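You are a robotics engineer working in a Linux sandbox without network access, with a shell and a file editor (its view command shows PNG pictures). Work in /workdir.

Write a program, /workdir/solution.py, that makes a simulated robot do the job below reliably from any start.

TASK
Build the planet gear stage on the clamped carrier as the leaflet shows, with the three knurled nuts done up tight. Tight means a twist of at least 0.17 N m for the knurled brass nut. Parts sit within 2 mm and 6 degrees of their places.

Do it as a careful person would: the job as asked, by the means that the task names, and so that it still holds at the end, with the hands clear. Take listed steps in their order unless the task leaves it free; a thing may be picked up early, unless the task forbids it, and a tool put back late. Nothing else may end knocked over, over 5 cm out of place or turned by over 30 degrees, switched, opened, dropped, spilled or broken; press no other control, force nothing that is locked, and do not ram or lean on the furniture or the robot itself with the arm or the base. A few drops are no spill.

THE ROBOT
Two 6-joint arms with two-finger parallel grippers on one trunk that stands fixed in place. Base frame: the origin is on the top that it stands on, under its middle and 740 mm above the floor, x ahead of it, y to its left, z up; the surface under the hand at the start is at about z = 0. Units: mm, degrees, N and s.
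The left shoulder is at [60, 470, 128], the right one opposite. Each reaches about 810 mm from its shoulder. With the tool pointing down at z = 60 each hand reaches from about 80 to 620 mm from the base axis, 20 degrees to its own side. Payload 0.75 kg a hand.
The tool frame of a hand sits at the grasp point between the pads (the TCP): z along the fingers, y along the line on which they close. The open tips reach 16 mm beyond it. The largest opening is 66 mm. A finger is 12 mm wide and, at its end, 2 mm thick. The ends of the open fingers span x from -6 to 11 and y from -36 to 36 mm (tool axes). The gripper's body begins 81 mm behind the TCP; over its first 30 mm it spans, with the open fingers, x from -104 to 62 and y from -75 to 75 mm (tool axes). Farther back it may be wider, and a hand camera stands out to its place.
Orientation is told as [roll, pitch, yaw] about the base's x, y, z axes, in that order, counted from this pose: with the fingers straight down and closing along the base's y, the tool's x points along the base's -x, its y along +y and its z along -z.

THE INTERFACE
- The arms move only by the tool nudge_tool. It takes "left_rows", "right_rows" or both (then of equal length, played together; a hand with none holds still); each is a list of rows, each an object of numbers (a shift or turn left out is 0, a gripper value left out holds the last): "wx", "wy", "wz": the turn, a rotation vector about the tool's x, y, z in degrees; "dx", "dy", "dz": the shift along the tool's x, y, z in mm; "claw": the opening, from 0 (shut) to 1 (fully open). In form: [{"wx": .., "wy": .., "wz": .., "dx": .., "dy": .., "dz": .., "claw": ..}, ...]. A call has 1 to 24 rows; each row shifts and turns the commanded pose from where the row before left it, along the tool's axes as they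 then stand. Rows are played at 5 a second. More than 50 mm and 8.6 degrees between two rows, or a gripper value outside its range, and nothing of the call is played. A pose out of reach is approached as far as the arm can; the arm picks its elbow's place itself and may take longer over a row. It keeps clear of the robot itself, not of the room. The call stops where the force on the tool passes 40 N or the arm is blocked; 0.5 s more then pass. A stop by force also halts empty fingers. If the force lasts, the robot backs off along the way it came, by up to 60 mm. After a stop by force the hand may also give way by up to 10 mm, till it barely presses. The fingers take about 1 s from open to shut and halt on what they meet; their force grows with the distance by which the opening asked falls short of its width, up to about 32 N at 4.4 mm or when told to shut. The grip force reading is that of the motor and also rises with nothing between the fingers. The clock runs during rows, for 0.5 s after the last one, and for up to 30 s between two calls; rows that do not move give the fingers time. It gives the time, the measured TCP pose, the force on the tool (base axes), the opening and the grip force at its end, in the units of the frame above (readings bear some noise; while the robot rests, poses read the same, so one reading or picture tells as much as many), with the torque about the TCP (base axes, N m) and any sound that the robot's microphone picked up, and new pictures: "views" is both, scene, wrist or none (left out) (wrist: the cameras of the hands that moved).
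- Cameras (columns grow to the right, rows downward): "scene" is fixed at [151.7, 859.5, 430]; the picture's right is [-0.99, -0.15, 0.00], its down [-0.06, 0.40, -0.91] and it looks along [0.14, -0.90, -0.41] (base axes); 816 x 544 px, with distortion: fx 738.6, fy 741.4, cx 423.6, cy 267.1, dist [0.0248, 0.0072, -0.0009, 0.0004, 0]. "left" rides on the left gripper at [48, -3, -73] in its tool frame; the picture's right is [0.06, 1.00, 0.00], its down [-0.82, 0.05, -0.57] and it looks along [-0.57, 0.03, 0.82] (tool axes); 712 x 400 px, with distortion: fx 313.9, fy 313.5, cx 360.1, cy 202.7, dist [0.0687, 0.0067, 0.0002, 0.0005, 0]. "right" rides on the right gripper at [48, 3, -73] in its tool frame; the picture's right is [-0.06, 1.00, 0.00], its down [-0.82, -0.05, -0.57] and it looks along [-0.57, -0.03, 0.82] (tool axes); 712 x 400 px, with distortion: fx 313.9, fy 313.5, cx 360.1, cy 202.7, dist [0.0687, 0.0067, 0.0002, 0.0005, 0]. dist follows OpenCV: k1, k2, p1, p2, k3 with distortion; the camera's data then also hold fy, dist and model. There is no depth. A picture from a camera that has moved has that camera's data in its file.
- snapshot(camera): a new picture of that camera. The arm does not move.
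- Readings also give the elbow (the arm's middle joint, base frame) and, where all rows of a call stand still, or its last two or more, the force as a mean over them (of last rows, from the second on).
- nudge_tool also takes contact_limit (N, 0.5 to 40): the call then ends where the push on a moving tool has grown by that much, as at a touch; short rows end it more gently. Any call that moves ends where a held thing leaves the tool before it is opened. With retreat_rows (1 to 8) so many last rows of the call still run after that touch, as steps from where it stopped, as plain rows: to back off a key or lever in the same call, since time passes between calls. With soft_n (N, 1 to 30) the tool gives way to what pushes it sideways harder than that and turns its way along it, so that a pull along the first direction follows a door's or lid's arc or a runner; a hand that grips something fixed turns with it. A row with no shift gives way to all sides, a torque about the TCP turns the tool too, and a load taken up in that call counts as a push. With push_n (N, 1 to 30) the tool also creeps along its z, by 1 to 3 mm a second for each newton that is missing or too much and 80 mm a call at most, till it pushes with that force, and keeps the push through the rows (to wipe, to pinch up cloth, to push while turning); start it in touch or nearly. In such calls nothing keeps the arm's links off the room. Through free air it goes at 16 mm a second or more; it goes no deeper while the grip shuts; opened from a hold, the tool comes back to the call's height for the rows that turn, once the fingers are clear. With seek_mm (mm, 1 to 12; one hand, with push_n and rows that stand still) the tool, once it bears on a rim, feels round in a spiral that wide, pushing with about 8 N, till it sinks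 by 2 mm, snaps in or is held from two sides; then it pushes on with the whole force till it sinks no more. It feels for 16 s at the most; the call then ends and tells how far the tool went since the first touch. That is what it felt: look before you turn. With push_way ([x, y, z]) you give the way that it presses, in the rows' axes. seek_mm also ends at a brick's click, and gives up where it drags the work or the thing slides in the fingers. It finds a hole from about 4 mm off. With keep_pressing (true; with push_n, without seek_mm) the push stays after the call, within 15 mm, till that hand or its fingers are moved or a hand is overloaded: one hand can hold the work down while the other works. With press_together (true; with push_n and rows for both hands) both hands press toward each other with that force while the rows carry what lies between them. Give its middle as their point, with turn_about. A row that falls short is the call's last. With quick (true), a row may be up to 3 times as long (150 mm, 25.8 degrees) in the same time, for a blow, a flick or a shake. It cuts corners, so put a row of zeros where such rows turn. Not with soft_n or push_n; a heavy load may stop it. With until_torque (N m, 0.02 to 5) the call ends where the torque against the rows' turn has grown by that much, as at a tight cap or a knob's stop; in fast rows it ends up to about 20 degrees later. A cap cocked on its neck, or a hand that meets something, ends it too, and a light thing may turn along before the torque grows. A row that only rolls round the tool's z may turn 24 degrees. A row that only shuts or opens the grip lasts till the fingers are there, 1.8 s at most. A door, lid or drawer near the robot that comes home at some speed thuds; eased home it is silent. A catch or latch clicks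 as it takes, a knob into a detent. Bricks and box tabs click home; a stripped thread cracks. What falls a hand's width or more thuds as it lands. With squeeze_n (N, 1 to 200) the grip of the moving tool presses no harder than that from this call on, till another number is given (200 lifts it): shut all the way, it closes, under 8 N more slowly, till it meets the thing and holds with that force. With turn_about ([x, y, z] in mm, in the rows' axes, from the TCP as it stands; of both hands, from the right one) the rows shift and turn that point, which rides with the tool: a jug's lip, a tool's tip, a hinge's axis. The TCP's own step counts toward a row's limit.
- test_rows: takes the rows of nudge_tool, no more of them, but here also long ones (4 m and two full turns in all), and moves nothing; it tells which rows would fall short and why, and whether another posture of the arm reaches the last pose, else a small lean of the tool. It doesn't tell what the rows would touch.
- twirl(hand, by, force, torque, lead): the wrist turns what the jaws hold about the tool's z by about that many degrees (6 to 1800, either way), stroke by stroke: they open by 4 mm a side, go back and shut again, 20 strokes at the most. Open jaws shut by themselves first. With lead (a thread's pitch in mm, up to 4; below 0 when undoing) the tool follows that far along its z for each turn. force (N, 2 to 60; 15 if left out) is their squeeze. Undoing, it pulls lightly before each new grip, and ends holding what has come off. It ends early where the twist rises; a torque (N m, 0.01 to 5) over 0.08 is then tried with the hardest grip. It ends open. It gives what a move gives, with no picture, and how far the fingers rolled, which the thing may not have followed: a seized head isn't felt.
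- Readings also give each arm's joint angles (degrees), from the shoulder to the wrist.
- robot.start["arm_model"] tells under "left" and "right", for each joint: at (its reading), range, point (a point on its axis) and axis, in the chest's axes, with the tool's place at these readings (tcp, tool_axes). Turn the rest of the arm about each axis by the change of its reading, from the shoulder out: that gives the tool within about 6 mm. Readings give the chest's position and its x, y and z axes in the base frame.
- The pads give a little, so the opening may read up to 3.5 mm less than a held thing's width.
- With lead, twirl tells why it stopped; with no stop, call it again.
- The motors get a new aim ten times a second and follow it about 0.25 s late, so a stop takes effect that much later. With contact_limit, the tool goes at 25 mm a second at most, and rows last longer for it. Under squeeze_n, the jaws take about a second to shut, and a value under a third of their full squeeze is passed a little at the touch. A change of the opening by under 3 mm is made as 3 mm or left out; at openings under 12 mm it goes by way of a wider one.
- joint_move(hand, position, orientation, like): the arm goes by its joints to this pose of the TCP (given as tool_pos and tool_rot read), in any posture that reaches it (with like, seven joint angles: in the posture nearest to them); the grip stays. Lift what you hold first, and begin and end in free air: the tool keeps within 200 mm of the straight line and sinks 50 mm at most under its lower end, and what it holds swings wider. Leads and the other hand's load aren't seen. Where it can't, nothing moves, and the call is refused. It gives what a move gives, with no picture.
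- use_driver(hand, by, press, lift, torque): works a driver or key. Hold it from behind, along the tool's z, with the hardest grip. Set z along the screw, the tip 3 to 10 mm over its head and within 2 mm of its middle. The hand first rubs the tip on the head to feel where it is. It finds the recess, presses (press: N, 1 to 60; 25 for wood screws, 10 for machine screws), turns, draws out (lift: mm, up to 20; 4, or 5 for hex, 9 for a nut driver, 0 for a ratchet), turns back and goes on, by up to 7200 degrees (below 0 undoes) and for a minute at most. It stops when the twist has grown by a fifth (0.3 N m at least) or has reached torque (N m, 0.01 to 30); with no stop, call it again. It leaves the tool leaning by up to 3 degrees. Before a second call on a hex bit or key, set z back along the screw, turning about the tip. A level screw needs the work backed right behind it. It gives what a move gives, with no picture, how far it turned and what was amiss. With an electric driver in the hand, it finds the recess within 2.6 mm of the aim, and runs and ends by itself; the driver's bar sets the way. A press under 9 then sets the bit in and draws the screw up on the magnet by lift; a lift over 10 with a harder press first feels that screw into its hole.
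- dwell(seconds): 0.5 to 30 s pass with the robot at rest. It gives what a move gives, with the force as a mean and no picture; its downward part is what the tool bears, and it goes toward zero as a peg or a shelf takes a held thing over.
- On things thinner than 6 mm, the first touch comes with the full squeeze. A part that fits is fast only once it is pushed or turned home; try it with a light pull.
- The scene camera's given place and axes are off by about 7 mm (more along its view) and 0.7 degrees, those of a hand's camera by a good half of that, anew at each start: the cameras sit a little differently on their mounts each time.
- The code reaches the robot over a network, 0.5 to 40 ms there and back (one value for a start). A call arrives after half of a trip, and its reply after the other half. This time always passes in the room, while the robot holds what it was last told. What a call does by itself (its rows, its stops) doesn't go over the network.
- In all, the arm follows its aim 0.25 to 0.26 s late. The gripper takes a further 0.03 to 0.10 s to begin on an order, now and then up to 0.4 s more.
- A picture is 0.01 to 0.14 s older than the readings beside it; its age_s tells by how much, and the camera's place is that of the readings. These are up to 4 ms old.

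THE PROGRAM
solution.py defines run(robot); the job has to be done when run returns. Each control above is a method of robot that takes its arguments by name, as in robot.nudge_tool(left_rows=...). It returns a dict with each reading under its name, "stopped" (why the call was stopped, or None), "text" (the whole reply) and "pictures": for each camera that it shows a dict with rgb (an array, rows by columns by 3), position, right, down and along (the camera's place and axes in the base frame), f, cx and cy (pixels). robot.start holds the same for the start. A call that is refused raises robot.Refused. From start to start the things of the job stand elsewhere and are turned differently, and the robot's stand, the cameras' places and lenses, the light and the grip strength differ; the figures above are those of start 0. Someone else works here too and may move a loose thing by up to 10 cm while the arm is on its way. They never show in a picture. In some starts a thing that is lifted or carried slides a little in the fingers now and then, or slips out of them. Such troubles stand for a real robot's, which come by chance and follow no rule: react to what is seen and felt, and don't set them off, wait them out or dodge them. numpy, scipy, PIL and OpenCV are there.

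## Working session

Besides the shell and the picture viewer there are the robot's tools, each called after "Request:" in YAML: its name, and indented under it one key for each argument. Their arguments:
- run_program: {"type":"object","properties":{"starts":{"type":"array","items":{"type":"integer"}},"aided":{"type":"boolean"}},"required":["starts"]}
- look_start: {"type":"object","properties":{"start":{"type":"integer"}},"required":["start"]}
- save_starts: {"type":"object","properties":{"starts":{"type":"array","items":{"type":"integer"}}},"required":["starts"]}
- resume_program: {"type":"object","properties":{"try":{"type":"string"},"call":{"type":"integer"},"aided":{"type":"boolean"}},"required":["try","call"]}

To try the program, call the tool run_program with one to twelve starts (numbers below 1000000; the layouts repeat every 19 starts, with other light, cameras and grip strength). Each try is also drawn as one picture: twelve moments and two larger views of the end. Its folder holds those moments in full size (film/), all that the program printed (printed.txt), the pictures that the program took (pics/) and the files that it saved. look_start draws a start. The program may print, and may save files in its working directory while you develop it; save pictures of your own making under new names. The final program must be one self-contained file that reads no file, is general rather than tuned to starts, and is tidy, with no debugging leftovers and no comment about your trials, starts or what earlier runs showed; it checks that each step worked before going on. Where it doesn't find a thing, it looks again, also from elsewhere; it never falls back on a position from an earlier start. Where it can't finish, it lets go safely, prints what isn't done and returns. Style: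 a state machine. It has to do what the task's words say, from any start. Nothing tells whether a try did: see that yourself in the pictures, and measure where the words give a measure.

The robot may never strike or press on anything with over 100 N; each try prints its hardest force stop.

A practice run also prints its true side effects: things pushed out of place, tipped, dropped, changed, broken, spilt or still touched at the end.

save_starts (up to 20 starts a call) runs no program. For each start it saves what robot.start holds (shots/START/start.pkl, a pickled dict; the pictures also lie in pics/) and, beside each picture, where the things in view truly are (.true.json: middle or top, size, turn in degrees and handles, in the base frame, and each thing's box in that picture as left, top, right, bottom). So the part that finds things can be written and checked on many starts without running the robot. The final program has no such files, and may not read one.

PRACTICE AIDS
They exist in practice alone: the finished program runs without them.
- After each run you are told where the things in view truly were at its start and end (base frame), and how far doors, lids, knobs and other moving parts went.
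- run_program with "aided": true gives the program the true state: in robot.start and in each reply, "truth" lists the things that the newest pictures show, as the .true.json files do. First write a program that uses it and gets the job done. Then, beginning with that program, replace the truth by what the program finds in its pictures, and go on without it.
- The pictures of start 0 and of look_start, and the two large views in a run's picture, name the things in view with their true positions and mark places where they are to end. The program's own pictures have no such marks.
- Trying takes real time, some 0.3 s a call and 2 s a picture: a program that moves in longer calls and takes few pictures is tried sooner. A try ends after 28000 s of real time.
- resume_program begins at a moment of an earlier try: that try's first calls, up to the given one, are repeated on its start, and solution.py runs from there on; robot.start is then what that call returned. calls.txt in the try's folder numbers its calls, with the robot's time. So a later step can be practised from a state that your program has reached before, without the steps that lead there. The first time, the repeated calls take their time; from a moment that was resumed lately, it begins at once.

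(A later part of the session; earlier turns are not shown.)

Request:
run_program:
  starts: [229,230,231,232,233,234,236,237,238,239]

```text
start 229: the program ran to its end; ended at 1929 s after 891 calls; force stops 0; side effects: none; picture: runs/047_start229/film.png
truly, at the start (base frame, mm): planet pin middle [113.0, 78.0, 20.0], turned -142.0 degrees; flanged bronze bush middle [164.0, 87.0, 10.0], turned -128.0 degrees; planet gear middle [42.0, 287.0, 8.0], turned 15.0 degrees; planet pin middle [62.0, 55.0, 20.0], turned -149.0 degrees; flanged bronze bush middle [99.0, 135.0, 10.0], turned 175.0 degrees; planet gear middle [246.0, 51.0, 8.0], turned -39.0 degrees; planet pin middle [280.0, 139.0, 20.0], turned 124.0 degrees; flanged bronze bush middle [345.0, 133.0, 10.0], turned 12.0 degrees; planet gear middle [79.0, 223.0, 8.0], turned -95.0 degrees; toothed ring gear middle [21.0, -291.0, 9.0], turned -152.0 degrees; sun gear shaft middle [57.0, -175.0, 27.0], turned -80.0 degrees; carrier top plate middle [274.0, -462.0, 9.0], turned -171.0 degrees; sun shaft bearing middle [132.0, -278.0, 4.0], turned -106.0 degrees; knurled brass nut middle [263.0, -174.0, 11.0], turned -86.0 degrees; knurled brass nut middle [197.0, -324.0, 11.0], turned -21.0 degrees; knurled brass nut middle [185.0, -163.0, 11.0], turned 5.0 degrees
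truly, at the end (base frame, mm): planet pin middle [122.0, -2.0, 32.0], turned -133.0 degrees; flanged bronze bush middle [122.0, -2.0, 34.0], turned -173.0 degrees; planet gear middle [122.0, -49.0, 34.0], turned 18.0 degrees; planet pin middle [122.0, -49.0, 32.0], turned -157.0 degrees; flanged bronze bush middle [122.0, -49.0, 34.0], turned 165.0 degrees; planet gear middle [162.0, -25.0, 34.0], turned -76.0 degrees; planet pin middle [162.0, -25.0, 32.0], turned 101.0 degrees; flanged bronze bush middle [162.0, -25.0, 34.0], turned -66.0 degrees; planet gear middle [121.0, -2.0, 34.0], turned -102.0 degrees; toothed ring gear middle [135.0, -25.0, 33.0], turned -134.0 degrees; sun gear shaft middle [135.0, -25.0, 41.0], turned -52.0 degrees; carrier top plate middle [135.0, -26.0, 52.0], turned -90.0 degrees; sun shaft bearing middle [135.0, -25.0, 58.0], turned -166.0 degrees; knurled brass nut middle [150.0, -50.0, 63.0], turned 99.0 degrees; knurled brass nut middle [106.0, -25.0, 63.0], turned -115.0 degrees; knurled brass nut middle [149.0, 0.0, 63.0], turned -132.0 degrees
The stage is built and the three nuts are tight.

start 230: the program ran to its end; ended at 1817 s after 750 calls; force stops 0; side effects: none; picture: runs/047_start230/film.png
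truly, at the start (base frame, mm): planet pin middle [165.0, -21.0, 20.0], turned 149.0 degrees; flanged bronze bush middle [-41.0, 176.0, 10.0], turned -106.0 degrees; planet gear middle [330.0, -45.0, 8.0], turned 23.0 degrees; planet pin middle [248.0, 136.0, 20.0], turned -141.0 degrees; flanged bronze bush middle [97.0, 5.0, 10.0], turned 170.0 degrees; planet gear middle [371.0, 105.0, 8.0], turned -149.0 degrees; planet pin middle [398.0, 242.0, 20.0], turned 141.0 degrees; flanged bronze bush middle [134.0, 246.0, 10.0], turned -23.0 degrees; planet gear middle [46.0, 140.0, 8.0], turned 93.0 degrees; toothed ring gear middle [78.0, -265.0, 9.0], turned -42.0 degrees; sun gear shaft middle [238.0, -336.0, 27.0], turned 75.0 degrees; carrier top plate middle [457.0, -315.0, 9.0], turned 145.0 degrees; sun shaft bearing middle [392.0, -76.0, 4.0], turned 46.0 degrees; knurled brass nut middle [275.0, -167.0, 11.0], turned -97.0 degrees; knurled brass nut middle [348.0, -171.0, 11.0], turned -21.0 degrees; knurled brass nut middle [261.0, -212.0, 11.0], turned -38.0 degrees
truly, at the end (base frame, mm): planet pin middle [221.0, -49.0, 32.0], turned -91.0 degrees; flanged bronze bush middle [221.0, -49.0, 34.0], turned 3.0 degrees; planet gear middle [262.0, -25.0, 34.0], turned -74.0 degrees; planet pin middle [262.0, -25.0, 32.0], turned -147.0 degrees; flanged bronze bush middle [221.0, -2.0, 34.0], turned 149.0 degrees; planet gear middle [221.0, -2.0, 34.0], turned -149.0 degrees; planet pin middle [221.0, -2.0, 32.0], turned 10.0 degrees; flanged bronze bush middle [262.0, -25.0, 34.0], turned -101.0 degrees; planet gear middle [221.0, -49.0, 34.0], turned 46.0 degrees; toothed ring gear middle [235.0, -25.0, 33.0], turned -74.0 degrees; sun gear shaft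 middle [235.0, -25.0, 41.0], turned 64.0 degrees; carrier top plate middle [235.0, -25.0, 52.0], turned -90.0 degrees; sun shaft bearing middle [235.0, -25.0, 58.0], turned -98.0 degrees; knurled brass nut middle [250.0, -50.0, 63.0], turned -121.0 degrees; knurled brass nut middle [250.0, 0.0, 63.0], turned -102.0 degrees; knurled brass nut middle [206.0, -25.0, 63.0], turned -89.0 degrees
The stage is built and the three nuts are tight.

start 231: the program ran to its end; ended at 1682 s after 722 calls; force stops 0; side effects: none; picture: runs/047_start231/film.png
truly, at the start (base frame, mm): planet pin middle [367.0, 71.0, 20.0], turned -46.0 degrees; flanged bronze bush middle [147.0, 100.0, 10.0], turned -127.0 degrees; planet gear middle [515.0, -103.0, 8.0], turned -63.0 degrees; planet pin middle [455.0, -56.0, 20.0], turned 33.0 degrees; flanged bronze bush middle [526.0, -8.0, 10.0], turned -39.0 degrees; planet gear middle [279.0, -3.0, 8.0], turned -88.0 degrees; planet pin middle [433.0, 234.0, 20.0], turned 1.0 degrees; flanged bronze bush middle [92.0, 138.0, 10.0], turned 148.0 degrees; planet gear middle [222.0, 27.0, 8.0], turned 112.0 degrees; toothed ring gear middle [89.0, -236.0, 9.0], turned -39.0 degrees; sun gear shaft middle [460.0, -227.0, 27.0], turned -82.0 degrees; carrier top plate middle [232.0, -557.0, 9.0], turned 34.0 degrees; sun shaft bearing middle [355.0, -280.0, 4.0], turned 140.0 degrees; knurled brass nut middle [231.0, -235.0, 11.0], turned 115.0 degrees; knurled brass nut middle [357.0, -498.0, 11.0], turned -180.0 degrees; knurled brass nut middle [425.0, -278.0, 11.0], turned 48.0 degrees
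truly, at the end (base frame, mm): planet gear middle [322.0, -148.0, 34.0], turned 89.0 degrees; planet gear middle [362.0, -126.0, 34.0], turned -105.0 degrees; flanged bronze bush middle [322.0, -102.0, 34.0], turned 172.0 degrees; planet gear middle [322.0, -102.0, 34.0], turned 109.0 degrees; toothed ring gear middle [336.0, -125.0, 33.0], turned -68.0 degrees; sun gear shaft middle [335.0, -125.0, 41.0], turned -171.0 degrees; carrier top plate middle [335.0, -126.0, 52.0], turned 30.0 degrees; sun shaft bearing middle [335.0, -125.0, 58.0], turned 124.0 degrees; knurled brass nut middle [306.0, -125.0, 63.0], turned 77.0 degrees; knurled brass nut middle [349.0, -150.0, 63.0], turned 138.0 degrees; knurled brass nut middle [349.0, -100.0, 63.0], turned 10.0 degrees
The stage is built and the three nuts are tight.

start 232: the program ran to its end; ended at 1774 s after 764 calls; force stops 1, the hardest at 41 N; side effects: none; picture: runs/047_start232/film.png
truly, at the start (base frame, mm): planet pin middle [199.0, 372.0, 20.0], turned -86.0 degrees; flanged bronze bush middle [460.0, 276.0, 10.0], turned -70.0 degrees; planet gear middle [316.0, 136.0, 8.0], turned -87.0 degrees; planet pin middle [420.0, 7.0, 20.0], turned 86.0 degrees; flanged bronze bush middle [309.0, 196.0, 10.0], turned -126.0 degrees; planet gear middle [477.0, 59.0, 8.0], turned -76.0 degrees; planet pin middle [525.0, 171.0, 20.0], turned -136.0 degrees; flanged bronze bush middle [339.0, 255.0, 10.0], turned -24.0 degrees; planet gear middle [252.0, 330.0, 8.0], turned 16.0 degrees; toothed ring gear middle [283.0, -202.0, 9.0], turned -91.0 degrees; sun gear shaft middle [421.0, -162.0, 27.0], turned 124.0 degrees; carrier top plate middle [223.0, -435.0, 9.0],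 turned 96.0 degrees; sun shaft bearing middle [568.0, -326.0, 4.0], turned 23.0 degrees; knurled brass nut middle [233.0, -288.0, 11.0], turned 126.0 degrees; knurled brass nut middle [494.0, -41.0, 11.0], turned -103.0 degrees; knurled brass nut middle [338.0, -308.0, 11.0], turned 20.0 degrees
truly, at the end (base frame, mm): flanged bronze bush middle [362.0, -25.0, 34.0], turned -162.0 degrees; planet gear middle [362.0, -24.0, 34.0], turned 170.0 degrees; planet pin middle [362.0, -25.0, 32.0], turned 78.0 degrees; flanged bronze bush middle [322.0, -2.0, 34.0], turned -117.0 degrees; planet gear middle [321.0, -49.0, 34.0], turned -102.0 degrees; planet pin middle [321.0, -49.0, 32.0], turned -102.0 degrees; flanged bronze bush middle [321.0, -49.0, 34.0], turned -75.0 degrees; planet gear middle [322.0, -2.0, 34.0], turned 66.0 degrees; toothed ring gear middle [335.0, -27.0, 33.0], turned -34.0 degrees; sun gear shaft middle [335.0, -25.0, 41.0], turned 94.0 degrees; carrier top plate middle [335.0, -25.0, 52.0], turned 150.0 degrees; sun shaft bearing middle [335.0, -25.0, 58.0], turned 69.0 degrees; knurled brass nut middle [306.0, -25.0, 63.0], turned 98.0 degrees; knurled brass nut middle [349.0, -50.0, 63.0], turned 138.0 degrees; knurled brass nut middle [350.0, 0.0, 63.0], turned -7.0 degrees
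The stage is built and the three nuts are tight.

start 233: the program ran to its end; ended at 1806 s after 762 calls; force stops 0; side effects: none; picture: runs/047_start233/film.png
truly, at the start (base frame, mm): planet pin middle [288.0, 432.0, 20.0], turned -39.0 degrees; flanged bronze bush middle [370.0, -165.0, 10.0], turned 118.0 degrees; planet gear middle [202.0, 161.0, 8.0], turned -102.0 degrees; planet pin middle [414.0, 156.0, 20.0], turned 6.0 degrees; flanged bronze bush middle [428.0, -22.0, 10.0], turned 137.0 degrees; planet gear middle [410.0, 65.0, 8.0], turned 88.0 degrees; planet pin middle [283.0, 288.0, 20.0], turned 25.0 degrees; flanged bronze bush middle [103.0, 196.0, 10.0], turned 138.0 degrees; planet gear middle [207.0, 305.0, 8.0], turned -48.0 degrees; toothed ring gear middle [279.0, -161.0, 9.0], turned -10.0 degrees; sun gear shaft middle [439.0, -298.0, 27.0], turned -4.0 degrees; carrier top plate middle [290.0, -323.0, 9.0], turned 11.0 degrees; sun shaft bearing middle [126.0, -311.0, 4.0], turned 83.0 degrees; knurled brass nut middle [120.0, -197.0, 11.0], turned 113.0 degrees; knurled brass nut middle [141.0, -129.0, 11.0], turned 62.0 degrees; knurled brass nut middle [72.0, -311.0, 11.0], turned -126.0 degrees
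truly, at the end (base frame, mm): planet pin middle [271.0, 48.0, 32.0], turned -162.0 degrees; planet gear middle [312.0, 24.0, 34.0], turned -60.0 degrees; planet pin middle [271.0, 1.0, 32.0], turned 100.0 degrees; planet gear middle [272.0, 48.0, 34.0], turned 106.0 degrees; planet pin middle [312.0, 25.0, 32.0], turned -57.0 degrees; planet gear middle [272.0, 1.0, 34.0], turned -36.0 degrees; toothed ring gear middle [286.0, 25.0, 33.0], turned 51.0 degrees; sun gear shaft middle [285.0, 25.0, 41.0], turned 134.0 degrees; carrier top plate middle [285.0, 24.0, 52.0], turned 30.0 degrees; sun shaft bearing middle [285.0, 24.0, 58.0], turned 96.0 degrees; knurled brass nut middle [256.0, 25.0, 63.0], turned 85.0 degrees; knurled brass nut middle [299.0, 50.0, 63.0], turned -44.0 degrees; knurled brass nut middle [300.0, 0.0, 63.0], turned 155.0 degrees; safety goggles middle [605.0, 475.0, 37.0], turned -105.0 degrees; masking tape middle [605.0, -445.0, 13.0], turned -80.0 degrees
The stage is built and the three nuts are tight.

start 234: the program ran to its end; ended at 1540 s after 645 calls; force stops 0; side effects: none; picture: runs/047_start234/film.png
truly, at the start (base frame, mm): planet pin middle [357.0, 211.0, 20.0], turned -75.0 degrees; flanged bronze bush middle [415.0, 362.0, 10.0], turned 124.0 degrees; planet gear middle [227.0, 321.0, 8.0], turned 170.0 degrees; planet pin middle [496.0, 163.0, 20.0], turned 143.0 degrees; flanged bronze bush middle [169.0, 32.0, 10.0], turned 14.0 degrees; planet gear middle [430.0, 91.0, 8.0], turned 18.0 degrees; planet pin middle [438.0, -17.0, 20.0], turned -45.0 degrees; flanged bronze bush middle [260.0, 148.0, 10.0], turned -22.0 degrees; planet gear middle [479.0, 262.0, 8.0], turned -49.0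 degrees; toothed ring gear middle [127.0, -115.0, 9.0], turned -46.0 degrees; sun gear shaft middle [385.0, -215.0, 27.0], turned -107.0 degrees; carrier top plate middle [421.0, -477.0, 9.0], turned 105.0 degrees; sun shaft bearing middle [444.0, -139.0, 4.0], turned 10.0 degrees; knurled brass nut middle [569.0, -350.0, 11.0], turned -133.0 degrees; knurled brass nut middle [313.0, -160.0, 11.0], turned 131.0 degrees; knurled brass nut middle [229.0, 35.0, 11.0], turned -178.0 degrees
truly, at the end (base frame, mm): planet pin middle [362.0, -25.0, 32.0], turned -168.0 degrees; planet pin middle [322.0, -49.0, 32.0], turned 80.0 degrees; planet gear middle [362.0, -25.0, 34.0], turned 34.0 degrees; planet pin middle [322.0, -2.0, 32.0], turned -63.0 degrees; planet gear middle [321.0, -2.0, 34.0], turned 128.0 degrees; toothed ring gear middle [335.0, -25.0, 33.0], turned -35.0 degrees; sun gear shaft middle [335.0, -25.0, 41.0], turned -102.0 degrees; carrier top plate middle [335.0, -26.0, 52.0], turned 150.0 degrees; sun shaft bearing middle [335.0, -26.0, 58.0], turned -123.0 degrees; knurled brass nut middle [349.0, -50.0, 63.0], turned -160.0 degrees; knurled brass nut middle [306.0, -25.0, 63.0], turned 93.0 degrees; knurled brass nut middle [349.0, 0.0, 63.0], turned -87.0 degrees; safety goggles middle [655.0, 425.0, 37.0], turned -105.0 degrees
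The stage is built and the three nuts are tight.

start 236: the program ran to its end; ended at 1781 s after 759 calls; force stops 0; side effects: none; picture: runs/047_start236/film.png
truly, at the start (base frame, mm): planet pin middle [375.0, 153.0, 20.0], turned 115.0 degrees; flanged bronze bush middle [118.0, 303.0, 10.0], turned 27.0 degrees; planet gear middle [532.0, 245.0, 8.0], turned -10.0 degrees; planet pin middle [260.0, 253.0, 20.0], turned 175.0 degrees; flanged bronze bush middle [217.0, 415.0, 10.0], turned 62.0 degrees; planet gear middle [527.0, 149.0, 8.0], turned -81.0 degrees; planet pin middle [185.0, 141.0, 20.0], turned -160.0 degrees; flanged bronze bush middle [413.0, 270.0, 10.0], turned 108.0 degrees; planet gear middle [329.0, 239.0, 8.0], turned 168.0 degrees; toothed ring gear middle [183.0, -190.0, 9.0], turned -160.0 degrees; sun gear shaft middle [448.0, -219.0, 27.0], turned 51.0 degrees; carrier top plate middle [350.0, -163.0, 9.0], turned 78.0 degrees; sun shaft bearing middle [489.0, -112.0, 4.0], turned 43.0 degrees; knurled brass nut middle [344.0, -422.0, 11.0], turned -146.0 degrees; knurled brass nut middle [440.0, -381.0, 11.0], turned 26.0 degrees; knurled brass nut middle [500.0, -312.0, 11.0], turned -3.0 degrees
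truly, at the end (base frame, mm): planet pin middle [412.0, 25.0, 32.0], turned 77.0 degrees; planet gear middle [412.0, 25.0, 34.0], turned -113.0 degrees; planet pin middle [371.0, 48.0, 32.0], turned -180.0 degrees; planet gear middle [371.0, 2.0, 34.0], turned -145.0 degrees; planet pin middle [371.0, 2.0, 32.0], turned -148.0 degrees; planet gear middle [371.0, 48.0, 34.0], turned 177.0 degrees; toothed ring gear middle [386.0, 24.0, 33.0], turned 129.0 degrees; sun gear shaft middle [385.0, 25.0, 41.0], turned 115.0 degrees; carrier top plate middle [385.0, 25.0, 52.0], turned 150.0 degrees; sun shaft bearing middle [385.0, 25.0, 58.0], turned 18.0 degrees; knurled brass nut middle [399.0, 0.0, 63.0], turned -137.0 degrees; knurled brass nut middle [356.0, 25.0, 63.0], turned 19.0 degrees; knurled brass nut middle [399.0, 50.0, 63.0], turned 99.0 degrees
The stage is built and the three nuts are tight.

start 237: the program ran to its end; ended at 1818 s after 771 calls; force stops 0; side effects: none; picture: runs/047_start237/film.png
truly, at the start (base frame, mm): planet pin middle [175.0, 272.0, 20.0], turned 177.0 degrees; flanged bronze bush middle [481.0, -125.0, 10.0], turned 157.0 degrees; planet gear middle [519.0, 225.0, 8.0], turned 88.0 degrees; planet pin middle [221.0, 20.0, 20.0], turned 126.0 degrees; flanged bronze bush middle [460.0, 60.0, 10.0], turned 115.0 degrees; planet gear middle [222.0, 272.0, 8.0], turned 162.0 degrees; planet pin middle [431.0, 99.0, 20.0], turned 115.0 degrees; flanged bronze bush middle [323.0, 324.0, 10.0], turned -70.0 degrees; planet gear middle [307.0, 273.0, 8.0], turned 79.0 degrees; toothed ring gear middle [243.0, -255.0, 9.0], turned 157.0 degrees; sun gear shaft middle [280.0, -374.0, 27.0],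 turned 110.0 degrees; carrier top plate middle [374.0, -194.0, 9.0], turned -79.0 degrees; sun shaft bearing middle [204.0, -40.0, 4.0], turned 78.0 degrees; knurled brass nut middle [423.0, -441.0, 11.0], turned 157.0 degrees; knurled brass nut middle [103.0, -186.0, 11.0], turned -20.0 degrees; knurled brass nut middle [430.0, -335.0, 11.0], turned -12.0 degrees
truly, at the end (base frame, mm): planet pin middle [322.0, -48.0, 32.0], turned -48.0 degrees; flanged bronze bush middle [322.0, -48.0, 34.0], turned -15.0 degrees; planet gear middle [322.0, -48.0, 34.0], turned 155.0 degrees; planet pin middle [362.0, -25.0, 32.0], turned -176.0 degrees; planet gear middle [322.0, -1.0, 34.0], turned 26.0 degrees; flanged bronze bush middle [362.0, -25.0, 34.0], turned -77.0 degrees; planet gear middle [362.0, -24.0, 34.0], turned -13.0 degrees; toothed ring gear middle [334.0, -26.0, 33.0], turned -144.0 degrees; carrier top plate middle [335.0, -25.0, 52.0], turned -90.0 degrees; sun shaft bearing middle [335.0, -25.0, 58.0], turned -21.0 degrees; knurled brass nut middle [306.0, -25.0, 63.0], turned 130.0 degrees; knurled brass nut middle [350.0, -50.0, 63.0], turned -71.0 degrees; knurled brass nut middle [350.0, 0.0, 63.0], turned -47.0 degrees
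The stage is built and the three nuts are tight.

start 238: the program ran to its end; ended at 1625 s after 701 calls; force stops 0; side effects: none; picture: runs/047_start238/film.png
truly, at the start (base frame, mm): planet pin middle [417.0, 367.0, 20.0], turned 136.0 degrees; flanged bronze bush middle [437.0, 91.0, 10.0], turned -134.0 degrees; planet gear middle [340.0, 140.0, 8.0], turned -32.0 degrees; planet pin middle [355.0, 196.0, 20.0], turned -33.0 degrees; flanged bronze bush middle [448.0, -28.0, 10.0], turned -167.0 degrees; planet gear middle [261.0, 215.0, 8.0], turned -43.0 degrees; planet pin middle [179.0, 131.0, 20.0], turned 108.0 degrees; flanged bronze bush middle [181.0, 352.0, 10.0], turned -139.0 degrees; planet gear middle [491.0, 166.0, 8.0], turned 22.0 degrees; toothed ring gear middle [181.0, -158.0, 9.0], turned 171.0 degrees; sun gear shaft middle [402.0, -197.0, 27.0], turned -44.0 degrees; carrier top plate middle [409.0, -446.0, 9.0], turned 53.0 degrees; sun shaft bearing middle [399.0, -325.0, 4.0], turned 94.0 degrees; knurled brass nut middle [496.0, -137.0, 11.0], turned 176.0 degrees; knurled brass nut middle [446.0, -348.0, 11.0], turned 21.0 degrees; knurled brass nut middle [287.0, -264.0, 11.0], turned 34.0 degrees
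truly, at the end (base frame, mm): flanged bronze bush middle [362.0, -25.0, 34.0], turned -134.0 degrees; planet gear middle [362.0, -25.0, 34.0], turned -43.0 degrees; planet pin middle [362.0, -25.0, 32.0], turned -117.0 degrees; flanged bronze bush middle [321.0, -49.0, 34.0], turned -8.0 degrees; planet gear middle [321.0, -2.0, 34.0], turned -43.0 degrees; planet pin middle [321.0, -49.0, 32.0], turned 117.0 degrees; planet gear middle [322.0, -49.0, 34.0], turned -19.0 degrees; toothed ring gear middle [335.0, -25.0, 33.0], turned -139.0 degrees; carrier top plate middle [335.0, -26.0, 52.0], turned 150.0 degrees; sun shaft bearing middle [335.0, -25.0, 58.0], turned 74.0 degrees; knurled brass nut middle [349.0, 0.0, 63.0], turned -5.0 degrees; knurled brass nut middle [306.0, -25.0, 63.0], turned 5.0 degrees; safety goggles middle [655.0, 425.0, 37.0], turned -105.0 degrees
The stage is built and the three nuts are tight.

start 239: the program ran to its end; ended at 1867 s after 772 calls; force stops 0; side effects: none; picture: runs/047_start239/film.png
truly, at the start (base frame, mm): planet pin middle [276.0, 85.0, 20.0], turned 130.0 degrees; flanged bronze bush middle [496.0, 145.0, 10.0], turned -34.0 degrees; planet gear middle [360.0, 458.0, 8.0], turned 30.0 degrees; planet pin middle [528.0, 187.0, 20.0], turned -111.0 degrees; flanged bronze bush middle [563.0, 210.0, 10.0], turned 169.0 degrees; planet gear middle [400.0, 199.0, 8.0], turned -122.0 degrees; planet pin middle [359.0, 377.0, 20.0], turned -139.0 degrees; flanged bronze bush middle [565.0, 37.0, 10.0], turned 87.0 degrees; planet gear middle [518.0, 378.0, 8.0], turned -38.0 degrees; toothed ring gear middle [194.0, -319.0, 9.0], turned -125.0 degrees; sun gear shaft middle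 [481.0, -317.0, 27.0], turned 141.0 degrees; carrier top plate middle [376.0, -144.0, 9.0], turned -170.0 degrees; sun shaft bearing middle [247.0, -23.0, 4.0], turned -160.0 degrees; knurled brass nut middle [547.0, -75.0, 11.0], turned 12.0 degrees; knurled brass nut middle [434.0, -233.0, 11.0], turned 36.0 degrees; knurled brass nut middle [154.0, -11.0, 11.0], turned -49.0 degrees
truly, at the end (base frame, mm): planet pin middle [412.0, 25.0, 32.0], turned 146.0 degrees; planet gear middle [372.0, 1.0, 34.0], turned -22.0 degrees; planet pin middle [372.0, 2.0, 32.0], turned 123.0 degrees; planet pin middle [371.0, 48.0, 32.0], turned -131.0 degrees; planet gear middle [371.0, 48.0, 34.0], turned -24.0 degrees; toothed ring gear middle [385.0, 26.0, 33.0], turned 76.0 degrees; sun gear shaft middle [385.0, 25.0, 41.0], turned 64.0 degrees; carrier top plate middle [385.0, 25.0, 52.0], turned 150.0 degrees; sun shaft bearing middle [385.0, 25.0, 58.0], turned -136.0 degrees; knurled brass nut middle [399.0, 0.0, 63.0], turned 62.0 degrees; knurled brass nut middle [356.0, 25.0, 63.0], turned 48.0 degrees; knurled brass nut middle [399.0, 50.0, 63.0], turned -51.0 degrees
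The stage is built and the three nuts are tight.
```

```bash
cd /workdir; md5sum solution.py runs/047_start238/solution.py; ls runs/047_start238 runs/047_start238/film; ls runs/047_start238/pics | tail -4; ls runs/047_start232/pics | tail -2
```

```text
6dffa8ab095f7ffc7070ec2ac7280f76  solution.py
6dffa8ab095f7ffc7070ec2ac7280f76  runs/047_start238/solution.py
runs/047_start238:
calls.txt
film
film.png
pics
printed.txt
solution.py

runs/047_start238/film:
00_0s.png
01_42s.png
02_116s.png
03_177s.png
04_253s.png
05_390s.png
06_542s.png
07_834s.png
08_973s.png
09_1141s.png
10_1409s.png
11_1625s.png
748_right.json
748_right.png
758_right.json
758_right.png
824_right.json
824_right.png
```

View /workdir/runs/047_start238/film.png

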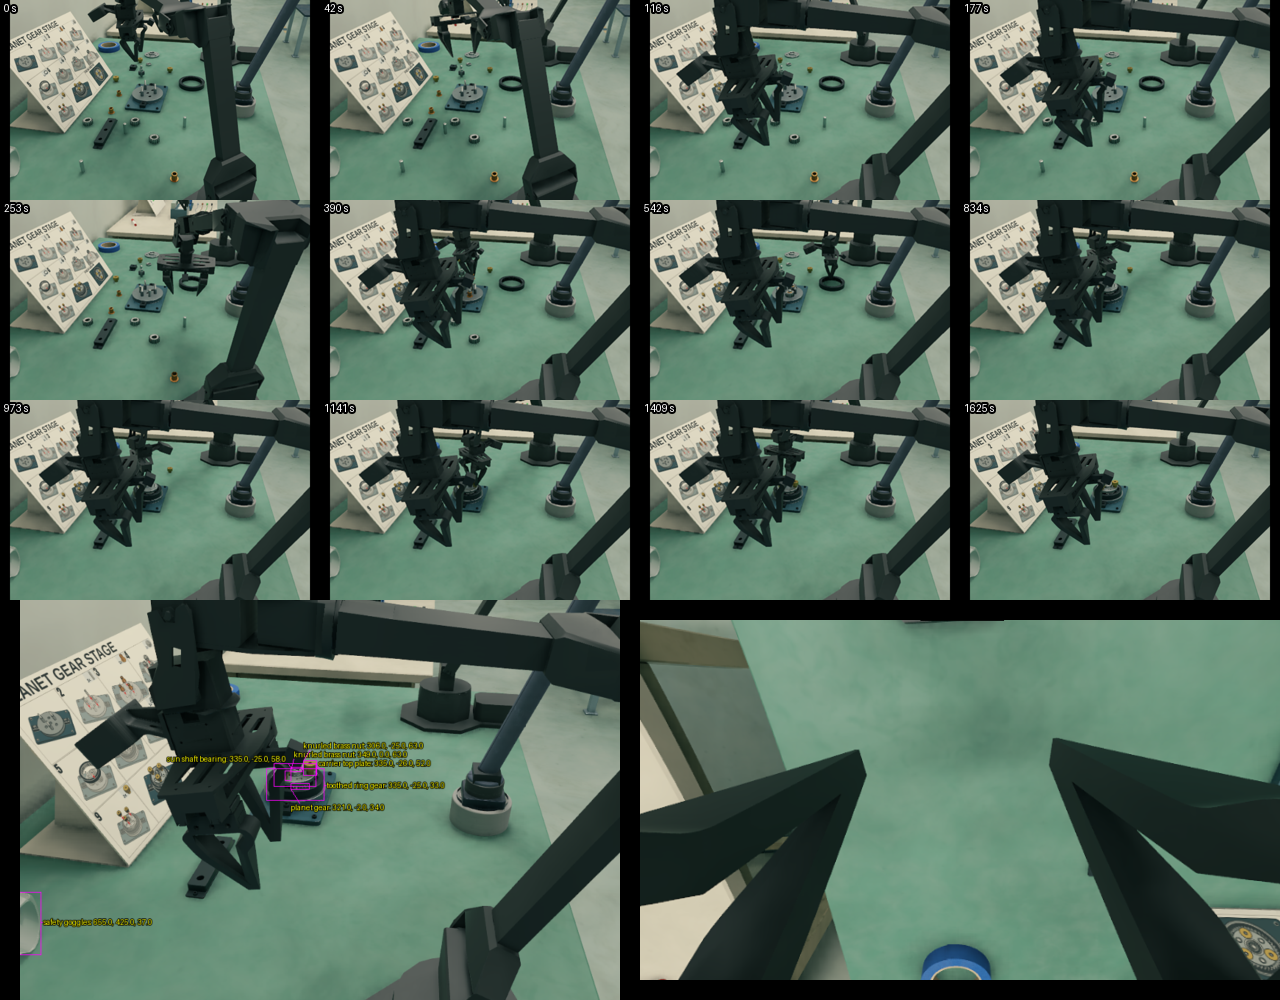

